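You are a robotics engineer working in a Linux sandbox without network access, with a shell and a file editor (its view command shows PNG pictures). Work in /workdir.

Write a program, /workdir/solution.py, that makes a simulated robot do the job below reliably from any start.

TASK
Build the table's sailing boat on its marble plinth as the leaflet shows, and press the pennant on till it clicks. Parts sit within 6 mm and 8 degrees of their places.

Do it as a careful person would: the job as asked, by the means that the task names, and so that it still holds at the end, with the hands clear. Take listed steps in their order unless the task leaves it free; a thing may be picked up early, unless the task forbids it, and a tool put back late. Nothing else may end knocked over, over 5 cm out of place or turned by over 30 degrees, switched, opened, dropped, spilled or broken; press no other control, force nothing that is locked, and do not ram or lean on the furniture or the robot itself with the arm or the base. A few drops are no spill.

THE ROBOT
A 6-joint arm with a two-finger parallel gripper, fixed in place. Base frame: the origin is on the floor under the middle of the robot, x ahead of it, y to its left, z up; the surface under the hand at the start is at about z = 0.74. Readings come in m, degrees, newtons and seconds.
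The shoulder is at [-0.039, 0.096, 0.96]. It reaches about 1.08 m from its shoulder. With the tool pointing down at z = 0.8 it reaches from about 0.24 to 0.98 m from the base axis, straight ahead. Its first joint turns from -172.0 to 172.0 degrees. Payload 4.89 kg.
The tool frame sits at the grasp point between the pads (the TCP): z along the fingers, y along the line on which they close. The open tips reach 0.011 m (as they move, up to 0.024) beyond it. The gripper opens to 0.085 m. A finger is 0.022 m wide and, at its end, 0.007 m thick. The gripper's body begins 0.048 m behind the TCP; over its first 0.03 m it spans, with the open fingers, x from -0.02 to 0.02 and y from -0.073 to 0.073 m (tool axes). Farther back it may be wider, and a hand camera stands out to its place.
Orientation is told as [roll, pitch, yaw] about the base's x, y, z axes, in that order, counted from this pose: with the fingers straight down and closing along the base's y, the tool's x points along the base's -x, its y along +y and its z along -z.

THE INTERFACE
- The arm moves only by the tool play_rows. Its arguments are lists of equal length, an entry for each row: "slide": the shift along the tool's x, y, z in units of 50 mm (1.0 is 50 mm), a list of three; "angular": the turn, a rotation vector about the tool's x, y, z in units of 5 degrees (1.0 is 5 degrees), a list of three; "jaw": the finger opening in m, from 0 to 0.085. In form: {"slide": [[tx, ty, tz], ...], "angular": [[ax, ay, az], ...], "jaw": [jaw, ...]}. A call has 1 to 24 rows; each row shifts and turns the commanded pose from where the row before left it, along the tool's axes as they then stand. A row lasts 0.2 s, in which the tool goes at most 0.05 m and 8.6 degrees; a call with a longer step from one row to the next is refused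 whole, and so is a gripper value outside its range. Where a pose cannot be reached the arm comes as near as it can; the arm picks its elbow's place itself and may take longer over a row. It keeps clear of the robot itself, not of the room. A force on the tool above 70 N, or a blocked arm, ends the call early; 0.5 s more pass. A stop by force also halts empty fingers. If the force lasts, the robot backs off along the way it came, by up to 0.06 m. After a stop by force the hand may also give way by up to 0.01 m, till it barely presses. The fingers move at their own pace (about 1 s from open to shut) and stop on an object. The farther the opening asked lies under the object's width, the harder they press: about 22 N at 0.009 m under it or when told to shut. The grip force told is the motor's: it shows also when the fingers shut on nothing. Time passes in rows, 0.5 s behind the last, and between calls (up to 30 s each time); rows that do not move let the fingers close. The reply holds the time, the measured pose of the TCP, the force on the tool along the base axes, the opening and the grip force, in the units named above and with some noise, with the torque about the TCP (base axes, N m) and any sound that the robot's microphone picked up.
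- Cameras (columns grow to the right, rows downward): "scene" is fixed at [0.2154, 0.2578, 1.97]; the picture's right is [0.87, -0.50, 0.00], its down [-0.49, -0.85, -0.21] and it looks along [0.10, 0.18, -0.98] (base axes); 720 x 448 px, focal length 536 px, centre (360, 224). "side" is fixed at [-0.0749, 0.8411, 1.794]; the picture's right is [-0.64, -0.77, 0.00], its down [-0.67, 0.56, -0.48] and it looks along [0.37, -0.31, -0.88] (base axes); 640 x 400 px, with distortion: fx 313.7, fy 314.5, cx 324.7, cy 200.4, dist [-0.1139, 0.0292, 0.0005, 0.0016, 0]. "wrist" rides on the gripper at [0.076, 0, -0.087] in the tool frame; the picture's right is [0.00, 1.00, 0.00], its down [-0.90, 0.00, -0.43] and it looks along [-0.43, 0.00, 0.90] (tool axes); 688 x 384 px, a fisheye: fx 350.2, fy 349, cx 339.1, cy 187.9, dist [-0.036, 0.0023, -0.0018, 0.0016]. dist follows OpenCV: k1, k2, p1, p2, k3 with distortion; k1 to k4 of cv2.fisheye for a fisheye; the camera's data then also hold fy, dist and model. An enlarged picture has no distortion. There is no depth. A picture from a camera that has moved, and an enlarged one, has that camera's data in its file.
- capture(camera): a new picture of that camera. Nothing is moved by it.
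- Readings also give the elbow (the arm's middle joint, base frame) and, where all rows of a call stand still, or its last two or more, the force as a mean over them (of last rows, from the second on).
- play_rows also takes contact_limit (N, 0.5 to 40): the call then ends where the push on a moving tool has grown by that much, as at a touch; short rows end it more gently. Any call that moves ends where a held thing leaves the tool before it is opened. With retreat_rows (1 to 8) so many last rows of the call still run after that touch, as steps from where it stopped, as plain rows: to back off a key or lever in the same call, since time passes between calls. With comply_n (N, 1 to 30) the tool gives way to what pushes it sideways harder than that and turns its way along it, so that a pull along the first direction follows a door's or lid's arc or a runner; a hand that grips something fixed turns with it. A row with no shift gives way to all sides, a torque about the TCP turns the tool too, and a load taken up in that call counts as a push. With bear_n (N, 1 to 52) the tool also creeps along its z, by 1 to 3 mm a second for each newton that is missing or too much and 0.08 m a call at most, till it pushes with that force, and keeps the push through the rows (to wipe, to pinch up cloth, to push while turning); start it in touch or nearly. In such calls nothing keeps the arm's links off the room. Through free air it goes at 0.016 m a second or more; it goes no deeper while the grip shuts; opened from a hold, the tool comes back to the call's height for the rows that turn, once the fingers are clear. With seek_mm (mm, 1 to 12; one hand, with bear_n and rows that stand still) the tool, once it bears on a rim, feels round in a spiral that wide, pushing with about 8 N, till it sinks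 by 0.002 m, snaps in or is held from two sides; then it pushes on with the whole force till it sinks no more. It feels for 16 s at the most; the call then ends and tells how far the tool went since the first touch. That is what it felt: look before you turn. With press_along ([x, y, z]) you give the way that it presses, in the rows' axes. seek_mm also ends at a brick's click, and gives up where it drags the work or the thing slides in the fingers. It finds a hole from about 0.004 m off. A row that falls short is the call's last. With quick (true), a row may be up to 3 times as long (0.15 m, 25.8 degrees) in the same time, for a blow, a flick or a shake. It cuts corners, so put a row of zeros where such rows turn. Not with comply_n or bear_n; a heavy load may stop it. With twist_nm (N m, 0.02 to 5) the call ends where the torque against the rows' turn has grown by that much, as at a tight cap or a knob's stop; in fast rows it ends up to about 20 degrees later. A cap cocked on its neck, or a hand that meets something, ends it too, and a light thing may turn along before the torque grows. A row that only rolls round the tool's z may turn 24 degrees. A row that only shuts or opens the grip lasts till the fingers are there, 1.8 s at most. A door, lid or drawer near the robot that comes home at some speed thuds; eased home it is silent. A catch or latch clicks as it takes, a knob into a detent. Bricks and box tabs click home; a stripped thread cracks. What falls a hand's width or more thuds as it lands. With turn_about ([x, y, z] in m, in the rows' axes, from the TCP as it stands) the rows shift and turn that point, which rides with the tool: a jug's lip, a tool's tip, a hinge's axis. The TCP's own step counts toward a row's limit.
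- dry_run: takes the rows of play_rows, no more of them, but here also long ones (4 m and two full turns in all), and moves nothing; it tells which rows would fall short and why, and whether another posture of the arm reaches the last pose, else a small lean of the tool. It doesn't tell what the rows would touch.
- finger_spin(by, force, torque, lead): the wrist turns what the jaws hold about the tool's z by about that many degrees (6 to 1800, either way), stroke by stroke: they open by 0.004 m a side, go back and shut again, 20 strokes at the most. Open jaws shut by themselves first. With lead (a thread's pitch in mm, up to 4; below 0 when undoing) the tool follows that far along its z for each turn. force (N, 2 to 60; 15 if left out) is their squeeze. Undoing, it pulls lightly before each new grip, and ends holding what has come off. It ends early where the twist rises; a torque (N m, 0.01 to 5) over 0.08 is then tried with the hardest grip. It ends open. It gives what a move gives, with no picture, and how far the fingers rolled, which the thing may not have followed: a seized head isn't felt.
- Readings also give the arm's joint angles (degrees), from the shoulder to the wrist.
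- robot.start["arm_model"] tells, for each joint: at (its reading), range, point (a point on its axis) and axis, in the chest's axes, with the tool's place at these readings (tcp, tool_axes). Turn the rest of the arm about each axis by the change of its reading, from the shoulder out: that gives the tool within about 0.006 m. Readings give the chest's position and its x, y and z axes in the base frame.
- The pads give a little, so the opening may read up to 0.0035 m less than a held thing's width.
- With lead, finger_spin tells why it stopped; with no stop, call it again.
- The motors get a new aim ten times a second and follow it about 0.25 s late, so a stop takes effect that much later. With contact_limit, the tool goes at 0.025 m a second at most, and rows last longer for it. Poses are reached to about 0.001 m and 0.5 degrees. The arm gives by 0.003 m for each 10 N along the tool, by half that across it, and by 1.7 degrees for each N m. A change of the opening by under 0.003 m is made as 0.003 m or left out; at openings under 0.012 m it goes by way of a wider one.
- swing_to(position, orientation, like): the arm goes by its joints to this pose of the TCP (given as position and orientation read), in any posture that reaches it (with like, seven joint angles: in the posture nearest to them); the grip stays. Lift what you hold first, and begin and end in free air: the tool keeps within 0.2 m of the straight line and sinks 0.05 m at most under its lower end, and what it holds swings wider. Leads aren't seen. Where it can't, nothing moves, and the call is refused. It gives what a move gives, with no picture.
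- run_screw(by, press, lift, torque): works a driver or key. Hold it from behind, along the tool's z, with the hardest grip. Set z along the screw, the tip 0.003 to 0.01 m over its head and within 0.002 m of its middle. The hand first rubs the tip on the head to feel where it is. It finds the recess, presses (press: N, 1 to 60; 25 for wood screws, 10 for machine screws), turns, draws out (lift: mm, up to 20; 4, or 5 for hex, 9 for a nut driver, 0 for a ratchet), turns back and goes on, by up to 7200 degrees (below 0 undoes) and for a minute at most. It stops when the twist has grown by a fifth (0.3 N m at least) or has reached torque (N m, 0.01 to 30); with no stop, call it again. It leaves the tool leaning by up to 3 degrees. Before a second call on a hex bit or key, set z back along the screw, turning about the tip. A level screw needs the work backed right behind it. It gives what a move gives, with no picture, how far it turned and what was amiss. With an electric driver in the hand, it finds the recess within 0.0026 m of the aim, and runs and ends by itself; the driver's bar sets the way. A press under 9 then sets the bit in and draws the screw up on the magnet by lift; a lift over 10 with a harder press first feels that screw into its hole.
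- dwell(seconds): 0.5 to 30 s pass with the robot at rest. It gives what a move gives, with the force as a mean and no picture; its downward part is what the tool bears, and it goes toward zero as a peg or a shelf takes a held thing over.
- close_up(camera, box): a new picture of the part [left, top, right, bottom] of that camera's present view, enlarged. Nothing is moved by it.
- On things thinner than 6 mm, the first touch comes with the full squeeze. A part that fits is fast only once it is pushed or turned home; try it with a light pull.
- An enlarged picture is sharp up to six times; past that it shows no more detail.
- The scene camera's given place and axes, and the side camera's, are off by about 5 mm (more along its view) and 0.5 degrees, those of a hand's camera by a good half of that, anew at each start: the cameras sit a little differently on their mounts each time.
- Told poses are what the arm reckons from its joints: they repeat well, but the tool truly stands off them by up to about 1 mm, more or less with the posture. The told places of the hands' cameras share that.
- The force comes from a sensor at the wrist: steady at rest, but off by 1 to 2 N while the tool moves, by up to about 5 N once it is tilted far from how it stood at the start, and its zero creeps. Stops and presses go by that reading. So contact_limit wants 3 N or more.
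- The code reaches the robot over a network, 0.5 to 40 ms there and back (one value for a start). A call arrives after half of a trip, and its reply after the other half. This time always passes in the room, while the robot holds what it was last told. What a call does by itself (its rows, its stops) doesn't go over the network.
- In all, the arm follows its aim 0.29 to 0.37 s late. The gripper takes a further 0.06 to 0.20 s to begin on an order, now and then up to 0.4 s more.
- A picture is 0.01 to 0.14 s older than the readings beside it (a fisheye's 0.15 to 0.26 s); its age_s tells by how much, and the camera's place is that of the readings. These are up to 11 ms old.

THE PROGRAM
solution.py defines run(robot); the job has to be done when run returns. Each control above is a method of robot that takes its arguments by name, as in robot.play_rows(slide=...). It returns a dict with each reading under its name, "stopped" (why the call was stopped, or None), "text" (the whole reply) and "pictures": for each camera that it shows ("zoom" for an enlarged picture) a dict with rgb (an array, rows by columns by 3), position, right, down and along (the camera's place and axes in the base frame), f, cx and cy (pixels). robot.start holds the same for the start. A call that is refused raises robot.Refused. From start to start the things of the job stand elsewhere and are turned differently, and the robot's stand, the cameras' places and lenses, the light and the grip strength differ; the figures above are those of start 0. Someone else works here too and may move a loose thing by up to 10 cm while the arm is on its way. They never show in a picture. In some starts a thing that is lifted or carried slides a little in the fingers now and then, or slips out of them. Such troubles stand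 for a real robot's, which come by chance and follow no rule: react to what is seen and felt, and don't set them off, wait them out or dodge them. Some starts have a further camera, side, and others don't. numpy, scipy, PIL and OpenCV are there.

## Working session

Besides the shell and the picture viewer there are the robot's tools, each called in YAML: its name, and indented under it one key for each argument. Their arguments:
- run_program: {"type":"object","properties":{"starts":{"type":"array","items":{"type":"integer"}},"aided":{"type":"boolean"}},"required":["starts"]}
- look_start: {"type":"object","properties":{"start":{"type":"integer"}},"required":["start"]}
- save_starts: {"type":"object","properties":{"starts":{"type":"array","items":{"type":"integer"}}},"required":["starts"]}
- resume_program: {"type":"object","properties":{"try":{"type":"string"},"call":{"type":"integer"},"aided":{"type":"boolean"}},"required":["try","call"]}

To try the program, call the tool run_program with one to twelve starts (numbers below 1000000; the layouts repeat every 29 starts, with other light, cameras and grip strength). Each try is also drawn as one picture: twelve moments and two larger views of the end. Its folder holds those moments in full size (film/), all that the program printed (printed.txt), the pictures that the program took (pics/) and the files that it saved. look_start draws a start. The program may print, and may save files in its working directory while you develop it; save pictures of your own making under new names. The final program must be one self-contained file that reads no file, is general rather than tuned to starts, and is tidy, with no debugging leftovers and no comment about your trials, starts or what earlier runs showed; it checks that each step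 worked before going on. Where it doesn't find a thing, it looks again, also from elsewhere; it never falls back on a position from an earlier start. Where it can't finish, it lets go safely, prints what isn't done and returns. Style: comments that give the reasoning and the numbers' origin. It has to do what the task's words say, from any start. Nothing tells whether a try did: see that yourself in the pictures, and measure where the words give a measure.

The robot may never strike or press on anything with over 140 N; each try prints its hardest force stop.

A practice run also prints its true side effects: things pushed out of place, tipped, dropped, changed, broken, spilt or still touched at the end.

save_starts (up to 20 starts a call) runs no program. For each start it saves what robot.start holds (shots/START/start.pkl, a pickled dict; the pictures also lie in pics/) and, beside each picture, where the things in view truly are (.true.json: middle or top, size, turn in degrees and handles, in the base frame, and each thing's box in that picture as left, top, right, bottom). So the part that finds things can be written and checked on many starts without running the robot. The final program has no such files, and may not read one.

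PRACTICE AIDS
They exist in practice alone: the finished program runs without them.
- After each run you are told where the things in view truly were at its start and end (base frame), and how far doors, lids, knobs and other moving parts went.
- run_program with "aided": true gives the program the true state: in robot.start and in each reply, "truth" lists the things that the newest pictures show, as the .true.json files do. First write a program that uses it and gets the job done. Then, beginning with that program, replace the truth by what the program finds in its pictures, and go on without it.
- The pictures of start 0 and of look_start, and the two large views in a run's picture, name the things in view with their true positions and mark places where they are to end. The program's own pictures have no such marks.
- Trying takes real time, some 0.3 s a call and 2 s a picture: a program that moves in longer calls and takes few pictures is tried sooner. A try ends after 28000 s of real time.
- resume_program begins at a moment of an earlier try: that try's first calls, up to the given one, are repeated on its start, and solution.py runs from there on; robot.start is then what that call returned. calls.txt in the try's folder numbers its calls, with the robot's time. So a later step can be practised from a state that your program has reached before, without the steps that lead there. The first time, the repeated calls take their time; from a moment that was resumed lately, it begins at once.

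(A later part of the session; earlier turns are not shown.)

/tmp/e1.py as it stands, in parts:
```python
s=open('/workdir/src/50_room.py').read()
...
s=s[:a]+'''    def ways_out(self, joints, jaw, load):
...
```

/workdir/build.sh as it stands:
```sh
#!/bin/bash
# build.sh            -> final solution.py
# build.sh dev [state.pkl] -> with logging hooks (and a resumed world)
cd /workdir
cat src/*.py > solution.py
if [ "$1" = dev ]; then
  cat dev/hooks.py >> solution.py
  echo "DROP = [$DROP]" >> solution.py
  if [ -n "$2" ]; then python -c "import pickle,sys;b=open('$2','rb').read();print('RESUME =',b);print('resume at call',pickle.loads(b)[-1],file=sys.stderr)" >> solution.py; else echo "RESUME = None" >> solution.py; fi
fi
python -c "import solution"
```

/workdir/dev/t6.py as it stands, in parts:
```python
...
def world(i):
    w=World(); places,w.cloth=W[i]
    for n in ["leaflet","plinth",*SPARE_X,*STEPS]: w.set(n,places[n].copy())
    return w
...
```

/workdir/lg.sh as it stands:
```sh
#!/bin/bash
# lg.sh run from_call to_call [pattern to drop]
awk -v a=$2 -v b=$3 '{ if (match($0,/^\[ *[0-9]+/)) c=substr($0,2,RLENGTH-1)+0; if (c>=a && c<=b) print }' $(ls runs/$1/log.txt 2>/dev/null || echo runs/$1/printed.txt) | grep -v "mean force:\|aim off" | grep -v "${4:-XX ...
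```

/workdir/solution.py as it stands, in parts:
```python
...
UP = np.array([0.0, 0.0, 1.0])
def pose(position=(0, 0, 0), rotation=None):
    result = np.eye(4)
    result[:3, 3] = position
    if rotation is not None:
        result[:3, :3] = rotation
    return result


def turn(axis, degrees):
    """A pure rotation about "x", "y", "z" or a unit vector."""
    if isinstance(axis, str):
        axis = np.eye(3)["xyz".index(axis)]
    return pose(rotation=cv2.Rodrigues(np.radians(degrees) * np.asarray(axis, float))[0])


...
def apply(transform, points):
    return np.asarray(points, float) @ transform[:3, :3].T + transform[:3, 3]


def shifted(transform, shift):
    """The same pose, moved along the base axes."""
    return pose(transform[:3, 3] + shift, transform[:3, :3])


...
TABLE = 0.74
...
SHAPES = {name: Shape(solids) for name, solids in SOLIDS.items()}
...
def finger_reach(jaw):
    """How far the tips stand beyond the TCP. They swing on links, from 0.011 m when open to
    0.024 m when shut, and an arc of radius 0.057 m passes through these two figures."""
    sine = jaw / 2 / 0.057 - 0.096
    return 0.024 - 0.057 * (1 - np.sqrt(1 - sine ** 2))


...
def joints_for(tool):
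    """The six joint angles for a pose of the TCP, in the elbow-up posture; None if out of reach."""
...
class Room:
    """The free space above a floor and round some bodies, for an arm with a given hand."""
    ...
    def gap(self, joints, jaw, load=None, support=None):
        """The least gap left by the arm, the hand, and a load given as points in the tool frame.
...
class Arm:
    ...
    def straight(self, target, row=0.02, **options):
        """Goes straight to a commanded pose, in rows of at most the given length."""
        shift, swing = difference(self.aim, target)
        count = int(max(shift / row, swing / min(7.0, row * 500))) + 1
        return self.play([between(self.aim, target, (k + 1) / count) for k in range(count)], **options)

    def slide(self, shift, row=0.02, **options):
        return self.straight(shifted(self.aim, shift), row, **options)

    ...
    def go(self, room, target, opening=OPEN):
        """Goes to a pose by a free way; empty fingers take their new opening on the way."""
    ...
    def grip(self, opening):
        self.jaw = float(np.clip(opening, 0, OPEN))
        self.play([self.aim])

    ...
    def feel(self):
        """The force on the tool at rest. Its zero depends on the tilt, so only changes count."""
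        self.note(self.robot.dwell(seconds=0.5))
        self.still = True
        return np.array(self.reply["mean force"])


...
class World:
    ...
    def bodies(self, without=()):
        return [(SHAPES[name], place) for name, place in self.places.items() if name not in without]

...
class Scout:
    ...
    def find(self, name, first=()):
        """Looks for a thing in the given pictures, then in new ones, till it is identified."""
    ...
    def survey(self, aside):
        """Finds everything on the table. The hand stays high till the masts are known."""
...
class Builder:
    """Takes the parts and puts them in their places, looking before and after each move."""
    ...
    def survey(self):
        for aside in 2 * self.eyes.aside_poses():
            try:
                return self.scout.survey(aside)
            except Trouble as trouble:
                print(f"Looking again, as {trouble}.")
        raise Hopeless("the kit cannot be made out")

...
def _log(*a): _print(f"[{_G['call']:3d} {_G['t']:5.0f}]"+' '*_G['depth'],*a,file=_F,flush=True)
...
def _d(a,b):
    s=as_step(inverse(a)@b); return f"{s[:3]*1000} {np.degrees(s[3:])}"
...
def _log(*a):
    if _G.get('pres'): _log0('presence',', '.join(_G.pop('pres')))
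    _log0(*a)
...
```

View /workdir/v/m.png

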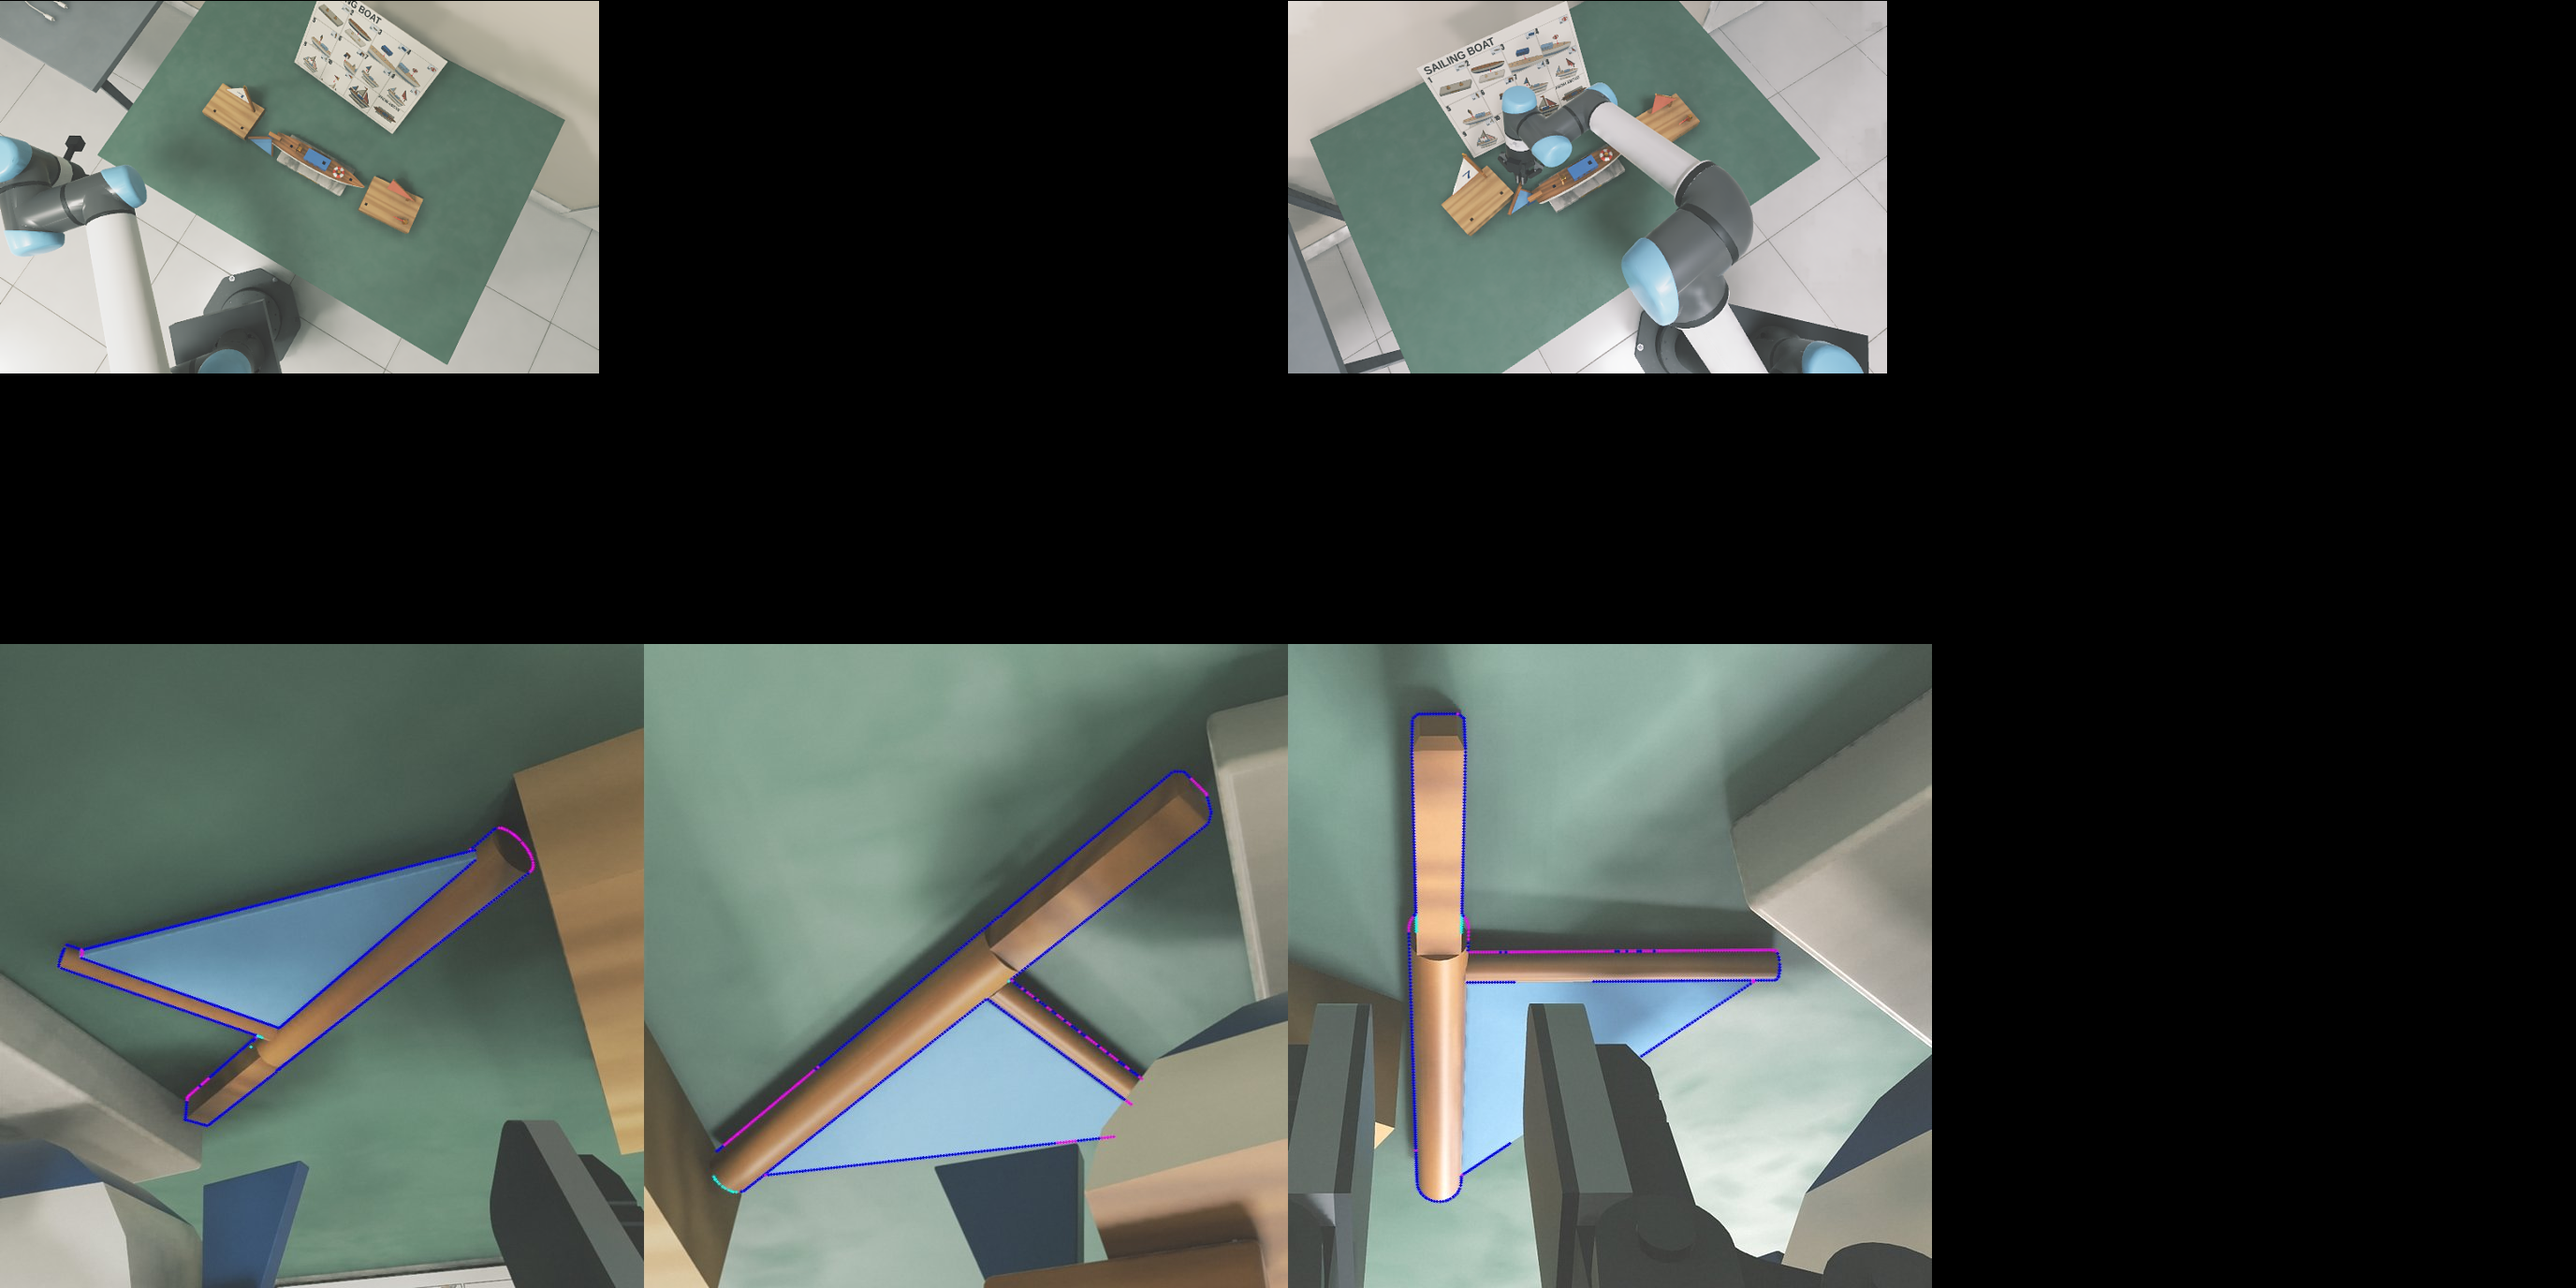

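```bash
cd /workdir; ./lg.sh 023_start31 317 335 "presence\|feel" | cut -c1-150 | head -40; echo; ./lg.sh 023_start43 292 445 "presence\|feel\|d=0.[6-9]" | cut -c1-150 | head -130
```

```text
[317   525]  take_aim 0.35
[320   531]   fit#107 mizzen q=0.56 d=0.69 moved [-0.61  0.05 -0.14] [-0.04  0.8   0.52] err [-0.46 -0.29  6.34]
[320   531]   fit#108 mizzen q=0.56 d=0.69 moved [-0.61  0.05 -0.14] [-0.04  0.8   0.52] err [-0.46 -0.29  6.34]
[320   531]   fit#109 mizzen q=0.52 d=0.66 moved [-0.07  0.02 -0.04] [ 0.02 -0.73  0.9 ] err [-0.09  0.93  5.93]
[320   531]   fit#110 mizzen q=0.61 d=0.60 moved [ 0.2   0.09 -0.11] [ 0.08  0.67 -2.  ] err [-0.29 -1.15  6.55]
[320   531]   fit#111 mizzen q=0.48 d=0.64 moved [-0.13  0.09 -0.03] [ 0.24 -1.31  2.73] err [0.4  2.02 5.65]
[320   531]   fit#112 mizzen q=0.31 d=0.71 moved [-0.5   0.02 -0.1 ] [-0.08  0.13  1.33] err [-3.62 -3.06  6.3 ]
[320   531]   fit#113 mizzen q=0.32 d=0.61 moved [-0.41 -0.06  0.02] [ 0.15 -0.62  2.05] err [3.37 3.77 6.05]
[320   531]   fit#114 mizzen q=0.29 d=0.74 moved [-0.69  0.18  0.01] [0.1  0.44 1.69] err [-5.49 -5.72  6.54]
[320   531]   fit#115 mizzen q=0.33 d=0.62 moved [-0.6  -0.32 -0.13] [-0.22  0.18  1.93] err [7.85 5.55 6.29]
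[320   531]   fit#116 mizzen q=0.20 d=0.80 moved [ 0.74 -0.36 -0.14] [-0.55 -1.19 -1.3 ] err [-6.96 -8.46  5.53]
[320   531]   fit#117 mizzen q=0.32 d=0.67 moved [-0.8  -0.58 -0.03] [-0.48  0.6   2.4 ] err [14.04  7.23  6.56]
[320   531]   fit#118 mizzen q=0.19 d=0.76 moved [-0.65  0.54  0.11] [1.11 1.44 0.8 ] err [ -8.89 -16.37   7.03]
[320   531]  take_aim -> False
[320   531]  study
[325   540]   fit#119 mizzen q=0.64 d=0.76 moved [-0.6   1.83 -5.12] [-5.95  0.13  1.55] err [ 5.35 -0.52  1.68]
[325   540]   fit#120 mizzen q=0.64 d=0.76 moved [-0.6   1.83 -5.12] [-5.95  0.13  1.55] err [ 5.35 -0.52  1.68]
[325   540]   fit#121 mizzen q=0.86 d=0.11 moved [-0.54 -3.71 -4.94] [-5.94  0.01 -0.21] err [-0.14  0.36 -0.76]
[325   540]  study -> True
[325   540]  take_aim 0.6
[329   549]   fit#122 mizzen q=0.92 d=0.00 moved [-0.34 -0.17 -0.29] [-0.59  0.11  0.88] err [ 0.01 -0.77  0.25]
[329   549]   fit#123 sail block q=0.93 d=0.04 moved [-0.59 -1.43  0.1 ] [0.02 0.02 0.05] err [-0.38 -0.36  0.12]
[329   549]  take_aim -> True
[329   549]  lower
[335   556]   . 24 4 [130.4 741.7 825.2] F [0.6, 1.0, 1.7] w 0.008 TOUCH 7

[292   467]   TEST DROP mizzen [352.2 747.9 936.8]
Trying again, as the mizzen has slipped out of the fingers.
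[295   470]  find mizzen
[298   475]   identify mizzen
[301   481]    fit#94 mizzen q=0.94 d=0.07 moved [-1.18  0.05 -1.13] [-0.18  2.61  0.12] err [-1.58 -1.54  1.19]
[301   481]   identify -> True
[301   481]  refresh
[302   481]  pick mizzen
[302   481]   route
[302   481]   route -> None w 0.008 tcp [  0.   -22.48   9.  ] z [-0.  1. -0.] 2.7s
[305   488]   fit#99 mizzen q=0.94 d=0.05 moved [1.71 0.28 0.46] [ 0.12 -0.51  0.82] err [-0.36 -2.02  1.48]
[305   488]   grasp 0.008
[307   491]    . 8 5 [345.7 753.6 810. ] F [-0.1, 0.1, 0.3] w 0.0195 
[308   493]    . 7 5 [345.6 753.5 797.7] F [0.2, -0.4, 0.8] w 0.0195 
[318   503]  take_aim 0.35
[322   511]   fit#100 mizzen q=0.82 d=0.03 moved [-0.49 -0.1   0.71] [0.12 0.74 0.61] err [ 0.43 -1.44  0.62]
[322   511]  take_aim -> True
[322   511]  lower
[328   518]   . 6 4 [138.1 641.4 769.6] F [-0.2, -0.6, 0.8] w 0.008 TOUCH 5
[328   518]  lower -> True
[328   518]  release
[330   521]   measure mizzen
[333   524]    fit#101 mizzen q=0.98 d=0.01 moved [-0.13 -0.35  0.4 ] [-0.01 -0.36 -0.2 ] err [-1.01 -1.45  0.52]
[333   524]   measure -> True
[333   524]  refresh
[334   524]  pick mizzen
[334   524]   route
[334   524]   route -> sail block w 0.008 tcp [  0.   -21.99  25.34] z [-0.    0.64 -0.77] 1.4s
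[337   530]   fit#102 mizzen q=0.89 d=0.16 moved [ 0.78 -0.43  0.91] [-0.23 -0.06  0.1 ] err [-0.33 -0.54  0.85]
Trying again, as the mizzen needs another hold.
[337   530]  refresh
[338   530]  pick mizzen
[338   530]   route
[338   530]   route -> sail block w 0.008 tcp [  0.   -22.31  20.48] z [-0.    0.77 -0.64] 1.5s
[341   535]   fit#103 mizzen q=0.88 d=0.18 moved [ 0.11 -0.49  0.02] [-0.17 -0.01 -0.16] err [-0.25 -0.52  1.13]
[341   535]   grasp 0.008
[343   538]    . 8 5 [136.1 662.5 777.8] F [0.6, 1.0, 1.2] w 0.02 
[344   540]    . 6 5 [137.4 655.1 769. ] F [0.5, 0.9, 1.3] w 0.02 
[351   547]  take_aim 0.35
[352   549]   . 21  [137.2 659.7 827.7] F [0.9, 0.7, 1.3] w 0.0 stopped in row 4: the held thing left the tool; the commanded pose is now the measured
Trying again, as the mizzen has slipped out of the fingers.
[352   549]  find mizzen
[355   552]   identify mizzen
[358   557]    fit#104 mizzen q=0.90 d=0.17 moved [ 0.01 -0.72  1.58] [-0.32 -2.11 -0.58] err [-0.76 -0.5   0.39]
[358   557]   identify -> True
[358   557]  refresh
[359   557]  pick mizzen
[359   557]   route
[359   557]   route -> sail block w 0.008 tcp [  0.   -20.71  23.81] z [-0.    0.64 -0.77] 1.4s
[362   563]   fit#109 mizzen q=0.88 d=0.17 moved [ 0.52 -0.5   0.41] [-0.29 -0.11  0.21] err [-0.37 -0.11  0.78]
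Trying again, as the mizzen needs another hold.
[362   563]  refresh
[363   563]  pick mizzen
[363   563]   route
[363   563]   route -> sail block w 0.008 tcp [  0.   -22.31  20.48] z [-0.    0.77 -0.64] 1.6s
[367   573]   fit#110 mizzen q=0.96 d=0.02 moved [0.65 1.11 1.13] [ 0.78 -0.1   0.16] err [0.13 1.   0.4 ]
[367   573]   grasp 0.008
[369   576]    . 8 5 [142.4 662.7 776.6] F [0.5, 0.9, 1.6] w 0.02 
[370   578]    . 7 5 [143.4 654.9 767.1] F [0.4, 0.3, 1.8] w 0.02 
[380   588]  take_aim 0.35
[385   602]   fit#111 mizzen q=0.95 d=0.03 moved [ 0.49 -1.24 -0.17] [ 0.17  0.26 -0.21] err [ 0.56 -0.83  0.16]
[385   602]   fit#112 sail block q=0.93 d=0.05 moved [ 0.34 -0.8  -0.59] [-0.01  0.01  0.06] err [-0.46 -1.99 -0.57]
[385   602]  take_aim -> True
[385   602]  lower
[391   614]   . 22 4 [219.8 823.7 795. ] F [0.8, -0.9, 1.3] w 0.008 
[391   614]  lower -> True
[391   614]  release
[393   617]   measure mizzen
[397   624]    fit#113 mizzen q=0.97 d=0.01 moved [-0.34 -0.48  0.98] [ 0.08 -1.32  0.19] err [-0.48 -2.03  0.23]
[397   624]   measure -> True
[397   624]  refresh
[398   624]  pick mizzen
[398   624]   route
[398   624]   route -> hull w 0.011 tcp [ -0.   0. 115.] z [ 0.  0. -1.] 0.0s
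[401   628]   fit#114 mizzen q=0.93 d=0.03 moved [0.26 0.61 0.48] [-0.21 -0.01 -0.14] err [ 0.18 -1.45  0.71]
[401   628]   grasp 0.011
[403   631]    . 8 5 [229.5 843.3 897.3] F [0.1, -0.4, 0.6] w 0.0232 
[404   633]    . 6 5 [229.5 842.5 886.1] F [0.2, -0.3, 0.5] w 0.0232 
[414   644]  take_aim 0.35
[417   648]   fit#115 mizzen q=0.89 d=0.09 moved [-0.18 -0.93  0.19] [-0.11  0.48  0.14] err [ 0.61 -2.03  1.99]
[417   648]   fit#116 hull q=0.65 d=0.27 moved [-1.58 -0.07 -0.01] [-0.   -0.   -0.02] err [-1.87 -1.39 -0.14]
[417   648]  take_aim -> True
[417   648]  lower
[418   649]   . 5  [365.5 637.7 962.5] F [-0.1, 0.1, 0.0] w 0.0 stopped in row 4: the held thing left the tool; the commanded pose is now the measured
Trying again, as the mizzen has slipped out of the fingers.
[418   649]  find mizzen
[421   654]   identify mizzen
[424   659]    fit#117 mizzen q=0.71 d=0.32 moved [-3.32 -0.45 -3.54] [-0.28  6.61  0.19] err [ 0.05 -0.19  0.69]
[424   659]   identify -> True
[424   659]  refresh
[425   659]  pick mizzen
[425   659]   route
[425   659]   route -> None w 0.008 tcp [  0.   -24.52   5.24] z [-0.    0.94  0.34] 5.0s
[428   669]   fit#122 mizzen q=0.73 d=0.31 moved [-0.33 -0.11 -0.6 ] [ 0.01 -0.03 -0.05] err [ 0.64 -0.6   0.77]
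[428   669]   grasp 0.008
[430   672]    . 8 5 [382.6 734.  781.3] F [0.4, 0.9, 0.4] w 0.0195 
[431   674]    . 7 5 [378.8 735.3 770.4] F [0.0, 1.0, -0.1] w 0.0195 
[441   685]  take_aim 0.35
Trying again, as there is no free way for the arm.
[441   685]  refresh
[442   685]  take_aim 0.35
Trying again, as there is no free way for the arm.
[442   685]  lay_down
Trying again, as there is no free way for the arm.
[442   685]  lay_down
Trying again, as there is no free way for the arm.
[442   685]  lay_down
Trying again, as there is no free way for the arm.
[442   685]  lay_down
Trying again, as there is no free way for the arm.
[442   685]  lay_down
Trying again, as there is no free way for the arm.
[442   685]  lay_down
Trying again, as there is no free way for the arm.
[442   685]  lay_down
Trying again, as there is no free way for the arm.
Not done, as the mizzen would not go in its place. Not in place: mizzen, jib, main sail, pennant.
[442   685] lay_down
The arm stays where it is, as there is no free way for the arm.
[442   685] end cpu 120.607518346 pics 72
```

```bash
cd /workdir; cat > dev/exp3.py <<'EOF'

def _work(s):
    s.survey(); arm,world=s.arm,s.world
    name='mizzen'
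    s.scout.find(name)
    for spot,dist,limit in (((0,5.5,70),.05,3),((-20,1.3,55),.05,3),((0,5.5,50),.05,6)):
        place=world.places[name]; up=np.sign(place[2,1])
        pt=apply(place,np.array(spot)*(1,up,1)/1000)
        room=Room(world.bodies([name]))
        pts=apply(place,SHAPES[name].cloud)
        ways=[turn('z',y)[:3,0]*dist for y in range(0,360,15)]
        shift=max(ways,key=lambda w:sum(room.tree.query(pts+k*w)[0].min() for k in (.2,.5,1)))
        opts=[pose(pt)@turn('z',yaw)@turn('y',180-lean)@pose((0,0,-finger_reach(0))) for yaw in range(0,360,20) for lean in (0,15,-15,30,-30)]
        def g(t):
            js=[joints_for(shifted(t,w)) for w in (0*UP,shift/2,shift,.02*UP)]
            return -1 if any(j is None for j in js) else min(.008,*[room.gap(j,0,support=TABLE) for j in js])-.002*(1+t[2,2])
        tool=max(opts,key=g); _log('drag',pt,shift,g(tool),tool[:3,2])
        arm.go(Room(world.bodies()),shifted(tool,.02*UP),0); arm.grip(0); f=arm.feel()
        arm.straight(shifted(tool,-.003*UP),.001,contact_limit=limit); arm.feel()
        for k in range(2): arm.slide(shift/2,.004,contact_limit=12); arm.feel()
        arm.slide(.02*UP); 
        s.scout.find(name); _log('moved',(apply(world.places[name],SHAPES[name].middle)-apply(place,SHAPES[name].middle))*1000,_d(place,world.places[name]))
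Builder.work=_work
EOF
./build.sh dev runs/023_start31/state_rudder.pkl; cat dev/exp3.py >> solution.py
```

```text
resume at call 247
```

resume_program:
  try: "023_start31"
  call: 380
  aided: true

```text
start 31: the program ran to its end; ended at 731 s after 59 calls; force stops 0; side effects: none; picture: runs/024_start31/film.png
truly, at the start (base frame, m): boat hull middle [0.504, 0.626, 0.771], turned 142.0 degrees; blue cabin middle [0.855, 0.225, 0.75], turned -46.0 degrees; red lifebuoy middle [0.095, 0.646, 0.745], turned 3.0 degrees; steering wheel middle [0.0, 0.766, 0.748], turned -171.0 degrees; boat rudder middle [0.392, 0.204, 0.746], turned 153.0 degrees; blue mizzen sail middle [0.204, 0.7, 0.816], turned -48.0 degrees; orange jib sail middle [0.653, 0.332, 0.83], turned -41.0 degrees; white main sail middle [0.242, 0.762, 0.846], turned -48.0 degrees; red pennant middle [0.633, 0.257, 0.781], turned -41.0 degrees; sail block middle [0.21, 0.746, 0.755], turned -48.0 degrees; marble plinth middle [0.428, 0.499, 0.763], turned -45.0 degrees
truly, at the end (base frame, m): boat hull middle [0.434, 0.492, 0.801], turned -45.0 degrees; blue cabin middle [0.429, 0.496, 0.826], turned -45.0 degrees; red lifebuoy middle [0.483, 0.443, 0.822], turned -45.0 degrees; steering wheel middle [0.384, 0.541, 0.825], turned -45.0 degrees; boat rudder middle [0.318, 0.607, 0.81], turned -44.0 degrees; blue mizzen sail middle [0.286, 0.596, 0.744], turned 74.0 degrees; orange jib sail middle [0.653, 0.332, 0.83], turned -41.0 degrees; white main sail middle [0.242, 0.762, 0.846], turned -48.0 degrees; red pennant middle [0.633, 0.257, 0.781], turned -41.0 degrees
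The boat is built, and its pennant has clicked.
```

```bash
cd /workdir; grep -av "presence\|fit#\|identify\|find" runs/024_start31/log.txt | cut -c1-150; ls runs/024_start31/*.jpg | wc -l
```

```text
[250   629]  aim off [3.29 0.4 ] [  94.8    3.3   94.2   97.1   89.8 -158.5]
[256   641] drag [0.28 0.64 0.75] [-0.04 -0.03  0.  ] 0.005844453298614046 [ 0.26  0.   -0.97]
[259   646] feel [ 0.35 -0.08  0.48] [272.6 637.1 794.9] 0.0
[260   650] . 24 3 [273.6 637.1 777.2] F [0.7, 0.0, 1.1] w 0.0 stopped in row 22: the force on the tool changed by as much as was asked; the commanded
[261   651] feel [0.75 0.18 0.97] [273.6 637.1 777.2] 0.0
[262   653] . 7 12 [251.6 624.4 777.2] F [0.1, -0.8, 0.6] w 0.0 
[263   654] feel [ 0.26 -0.34  0.33] [251.7 624.4 777.3] 0.0
[264   656] . 7 12 [229.9 612.1 777.3] F [0.5, -0.3, 0.0] w 0.0 
[265   657] feel [ 0.36 -0.05 -0.1 ] [229.9 612.1 777.1] 0.0
[272   668] moved [-3.25 -1.72  0.05] [-2.43 -0.28  2.73] [-0.39 -0.11  0.4 ]
[272   668] drag [0.28 0.61 0.75] [-0.04 -0.03  0.  ] 0.007732050807568878 [ 0.5   0.   -0.87]
[275   673] feel [ 0.72 -0.08  1.37] [272.8 612.4 787.5] 0.0
[276   677] . 24 3 [271.8 612.9 772.3] F [0.2, 0.0, 2.1] w 0.0 stopped in row 19: the force on the tool changed by as much as was asked; the commanded
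[277   678] feel [ 0.27 -0.03  1.98] [271.8 612.9 772.4] 0.0
[278   680] . 7 12 [250.7 600.  771.7] F [0.9, 0.3, 0.8] w 0.0 
[279   681] feel [0.75 0.36 0.69] [250.8 600.  771.7] 0.0
[280   683] . 7 12 [228.8 588.2 771.3] F [0.7, -0.1, 0.8] w 0.0 
[281   684] feel [1.05 0.03 0.84] [228.9 588.2 771.3] 0.0
[288   694] moved [-1.93 -2.78 -0.57] [-3.86  0.58  0.72] [ 0.46  0.81 -0.45]
[288   694] drag [0.29 0.63 0.75] [-0.04 -0.03  0.  ] 0.002056520195100158 [ 0.47 -0.17 -0.87]
[292   704] feel [ 1.22 -1.27  0.95] [281.2 631.4 792. ] 0.0
[293   708] . 23 6 [282.2 631.8 777.1] F [1.1, -1.3, 2.1] w 0.0 stopped in row 19: the force on the tool changed by as much as was asked; the commande
[294   710] feel [ 0.8  -1.26  2.18] [282.2 631.8 777.1] 0.0
[295   712] . 7 12 [260.8 619.4 776.4] F [1.0, -0.4, 0.6] w 0.0 
[296   712] feel [ 1.02 -0.46  0.5 ] [260.8 619.5 776.3] 0.0
[297   714] . 7 12 [238.7 606.9 776. ] F [1.0, -0.3, 0.7] w 0.0 
[298   716] feel [1.1  0.04 0.7 ] [238.8 606.9 775.9] 0.0
[305   727] moved [-2.6  -2.54 -0.05] [-3.54 -0.11  1.55] [-0.07  0.46  0.09]
The boat is built, and its pennant has clicked.
[306   731] end cpu 10.023212861 pics 8
20
```

```bash
cd /workdir; python - <<'EOF'
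s=open('dev/exp3.py').read()
s=s.replace("(((0,5.5,70),.05,3),((-20,1.3,55),.05,3),((0,5.5,50),.05,6))","(((0,5.5,70),.04,0),((-20,1.3,55),.04,0),((0,5.5,50),.04,4),((-20,1.3,55),.04,4))")
s=s.replace("contact_limit=limit); arm.feel()","contact_limit=3); arm.feel()\n        if not limit: arm.slide(-.002*UP,.001); arm.feel()")
s=s.replace("arm.slide(shift/2,.004,contact_limit=12); arm.feel()","arm.slide(shift/2,.004,**({'bear_n':limit} if limit else {'contact_limit':12})); arm.feel()")
open('dev/exp3.py','w').write(s)
EOF
./build.sh dev runs/023_start31/state_rudder.pkl; cat dev/exp3.py >> solution.py
```

```text
resume at call 247
```

resume_program:
  try: "023_start31"
  call: 380
  aided: true

```text
start 31: the program ran to its end; ended at 772 s after 80 calls; force stops 0; side effects: none; picture: runs/025_start31/film.png
truly, at the start (base frame, m): boat hull middle [0.504, 0.626, 0.771], turned 142.0 degrees; blue cabin middle [0.855, 0.225, 0.75], turned -46.0 degrees; red lifebuoy middle [0.095, 0.646, 0.745], turned 3.0 degrees; steering wheel middle [0.0, 0.766, 0.748], turned -171.0 degrees; boat rudder middle [0.392, 0.204, 0.746], turned 153.0 degrees; blue mizzen sail middle [0.204, 0.7, 0.816], turned -48.0 degrees; orange jib sail middle [0.653, 0.332, 0.83], turned -41.0 degrees; white main sail middle [0.242, 0.762, 0.846], turned -48.0 degrees; red pennant middle [0.633, 0.257, 0.781], turned -41.0 degrees; sail block middle [0.21, 0.746, 0.755], turned -48.0 degrees; marble plinth middle [0.428, 0.499, 0.763], turned -45.0 degrees
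truly, at the end (base frame, m): boat hull middle [0.434, 0.492, 0.801], turned -45.0 degrees; blue cabin middle [0.429, 0.496, 0.826], turned -45.0 degrees; red lifebuoy middle [0.483, 0.443, 0.822], turned -45.0 degrees; steering wheel middle [0.384, 0.541, 0.825], turned -45.0 degrees; boat rudder middle [0.318, 0.608, 0.81], turned -45.0 degrees; blue mizzen sail middle [0.274, 0.587, 0.744], turned 70.0 degrees; orange jib sail middle [0.653, 0.332, 0.83], turned -41.0 degrees; white main sail middle [0.242, 0.762, 0.846], turned -48.0 degrees; red pennant middle [0.633, 0.257, 0.781], turned -41.0 degrees
The boat is built, and its pennant has clicked.
```

```bash
cd /workdir; grep -av "presence\|fit#\|identify\|find" runs/025_start31/log.txt | cut -c1-150
```

```text
[250   629]  aim off [3.26 0.51] [  94.7    3.1   94.5   97.4   89.6 -158.7]
[256   641] drag [0.28 0.64 0.75] [-0.03 -0.02  0.  ] 0.005659349211618921 [ 0.24 -0.09 -0.97]
[260   652] feel [ 0.55 -0.98  0.3 ] [272.8 639.  794.5] 0.0
[261   657] . 24 3 [273.3 639.3 777.1] F [0.4, -1.2, 1.1] w 0.0 stopped in row 23: the force on the tool changed by as much as was asked; the commande
[262   658] feel [ 0.38 -0.99  1.38] [273.2 639.4 777.1] 0.0
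[264   660] feel [ 0.4  -0.95  5.03] [273.3 639.7 776.7] 0.0
[265   662] . 5 12 [256.8 629.5 776.9] F [3.0, 0.2, 5.1] w 0.0 
[266   663] feel [2.89 0.34 5.15] [256.7 629.5 776.9] 0.0
[267   665] . 6 12 [238.3 618.5 775.5] F [0.1, 0.1, 0.4] w 0.0 
[268   666] feel [0.04 0.1  0.68] [238.3 618.4 775.3] 0.0
[275   678] moved [-13.84 -11.94  -0.82] [-16.53   0.22   9.36] [0.17 1.59 0.01]
[275   678] drag [0.27 0.6  0.75] [-0.04 -0.01  0.  ] 0.007931851652578138 [ 0.26 -0.   -0.97]
[279   687] feel [ 0.11 -0.29  0.28] [268.4 603.  789.1] 0.0
[280   692] . 24 3 [269.5 602.8 772.2] F [0.5, -0.1, 0.9] w 0.0 stopped in row 22: the force on the tool changed by as much as was asked; the commande
[281   693] feel [ 0.55 -0.14  0.92] [269.5 602.8 772.2] 0.0
[283   696] feel [ 0.48 -0.94  4.86] [269.5 602.9 771.9] 0.0
[284   697] . 6 12 [250.3 597.6 771.3] F [1.7, 0.3, 3.6] w 0.0 
[285   698] feel [1.29 0.25 3.4 ] [250.2 597.5 771.2] 0.0
[286   700] . 6 12 [230.6 591.7 769.9] F [1.0, -0.3, 0.5] w 0.0 
[287   701] feel [ 0.96 -0.22  0.41] [230.9 591.7 769.8] 0.0
[294   714] moved [-2.81 -2.44  0.23] [-5.05 -0.47  0.83] [-0.02  2.32 -0.17]
[294   714] drag [0.28 0.62 0.75] [-0.04 -0.01  0.  ] 0.007732050807568878 [ 0.47  0.17 -0.87]
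[297   720] feel [0.77 0.88 0.88] [272.1 613.2 792.7] 0.0
[298   724] . 24 3 [272.  613.2 776.2] F [0.8, 0.5, 1.2] w 0.0 stopped in row 20: the force on the tool changed by as much as was asked; the commanded
[299   725] feel [0.92 0.46 0.97] [272.1 613.3 776.3] 0.0
[300   727] . 6  [256.9 609.  772.5] F [4.1, 1.2, 8.1] w 0.0 
[300   727] aim off [5.7  0.51] [ 68.3  39.8 111.  172.3 112.2  43.9]
[301   728] . 0  [256.4 608.8 772.3] F [4.1, 0.6, 7.5] w 0.0 mean force: [3.95, 0.85, 7.45]
[301   728] feel [3.95 0.85 7.45] [256.4 608.8 772.3] 0.0
[302   730] . 6  [238.9 605.1 771.8] F [3.6, -1.1, 13.1] w 0.0 
[302   730] aim off [7.42 0.73] [ 69.9  39.4 112.2 172.6 112.9  45.6]
[303   731] . 0  [238.5 605.  771.7] F [2.6, -1.6, 12.9] w 0.0 mean force: [3.1, -1.4, 12.88]
[303   731] feel [ 3.1  -1.4  12.88] [238.5 605.  771.7] 0.0
[304   732] aim off [10.01  0.42] [ 69.9  37.2 112.  169.7 112.8  45.6]
[310   742] moved [-1.28 -0.65 -0.1 ] [-0.95  0.13  1.05] [ 0.03 -0.12  0.09]
[310   742] drag [0.27 0.6  0.75] [-0.04 -0.01  0.  ] 0.008 [ 0.  0. -1.]
[313   746] feel [ 0.09 -0.22 -0.39] [271.1 599.6 790.2] 0.0
[314   751] . 24 3 [271.3 599.5 770.6] F [0.3, -0.7, 0.3] w 0.0 stopped in row 22: the force on the tool changed by as much as was asked; the commande
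[315   752] feel [ 0.15 -0.71  0.29] [271.3 599.5 770.7] 0.0
[316   754] . 6  [252.3 594.9 769.8] F [2.3, 0.9, 3.8] w 0.0 
[317   755] feel [2.26 0.56 3.88] [252.2 594.8 769.8] 0.0
[318   756] . 6  [232.3 589.8 767.6] F [0.2, 0.3, -0.1] w 0.0 
[318   756] aim off [3.09 0.24] [ 61.1  35.2 104.2 139.2  90.   41.3]
[319   758] feel [ 0.39  0.16 -0.27] [232.6 589.7 767.7] 0.0
[320   758] aim off [2.72 0.3 ] [ 61.1  33.1 103.8 136.7  89.9  41.3]
[326   768] moved [-1.49 -1.13 -0.08] [-2.35 -0.18  0.54] [-0.25  0.97  0.04]
The boat is built, and its pennant has clicked.
[327   772] end cpu 13.167309809 pics 10
```

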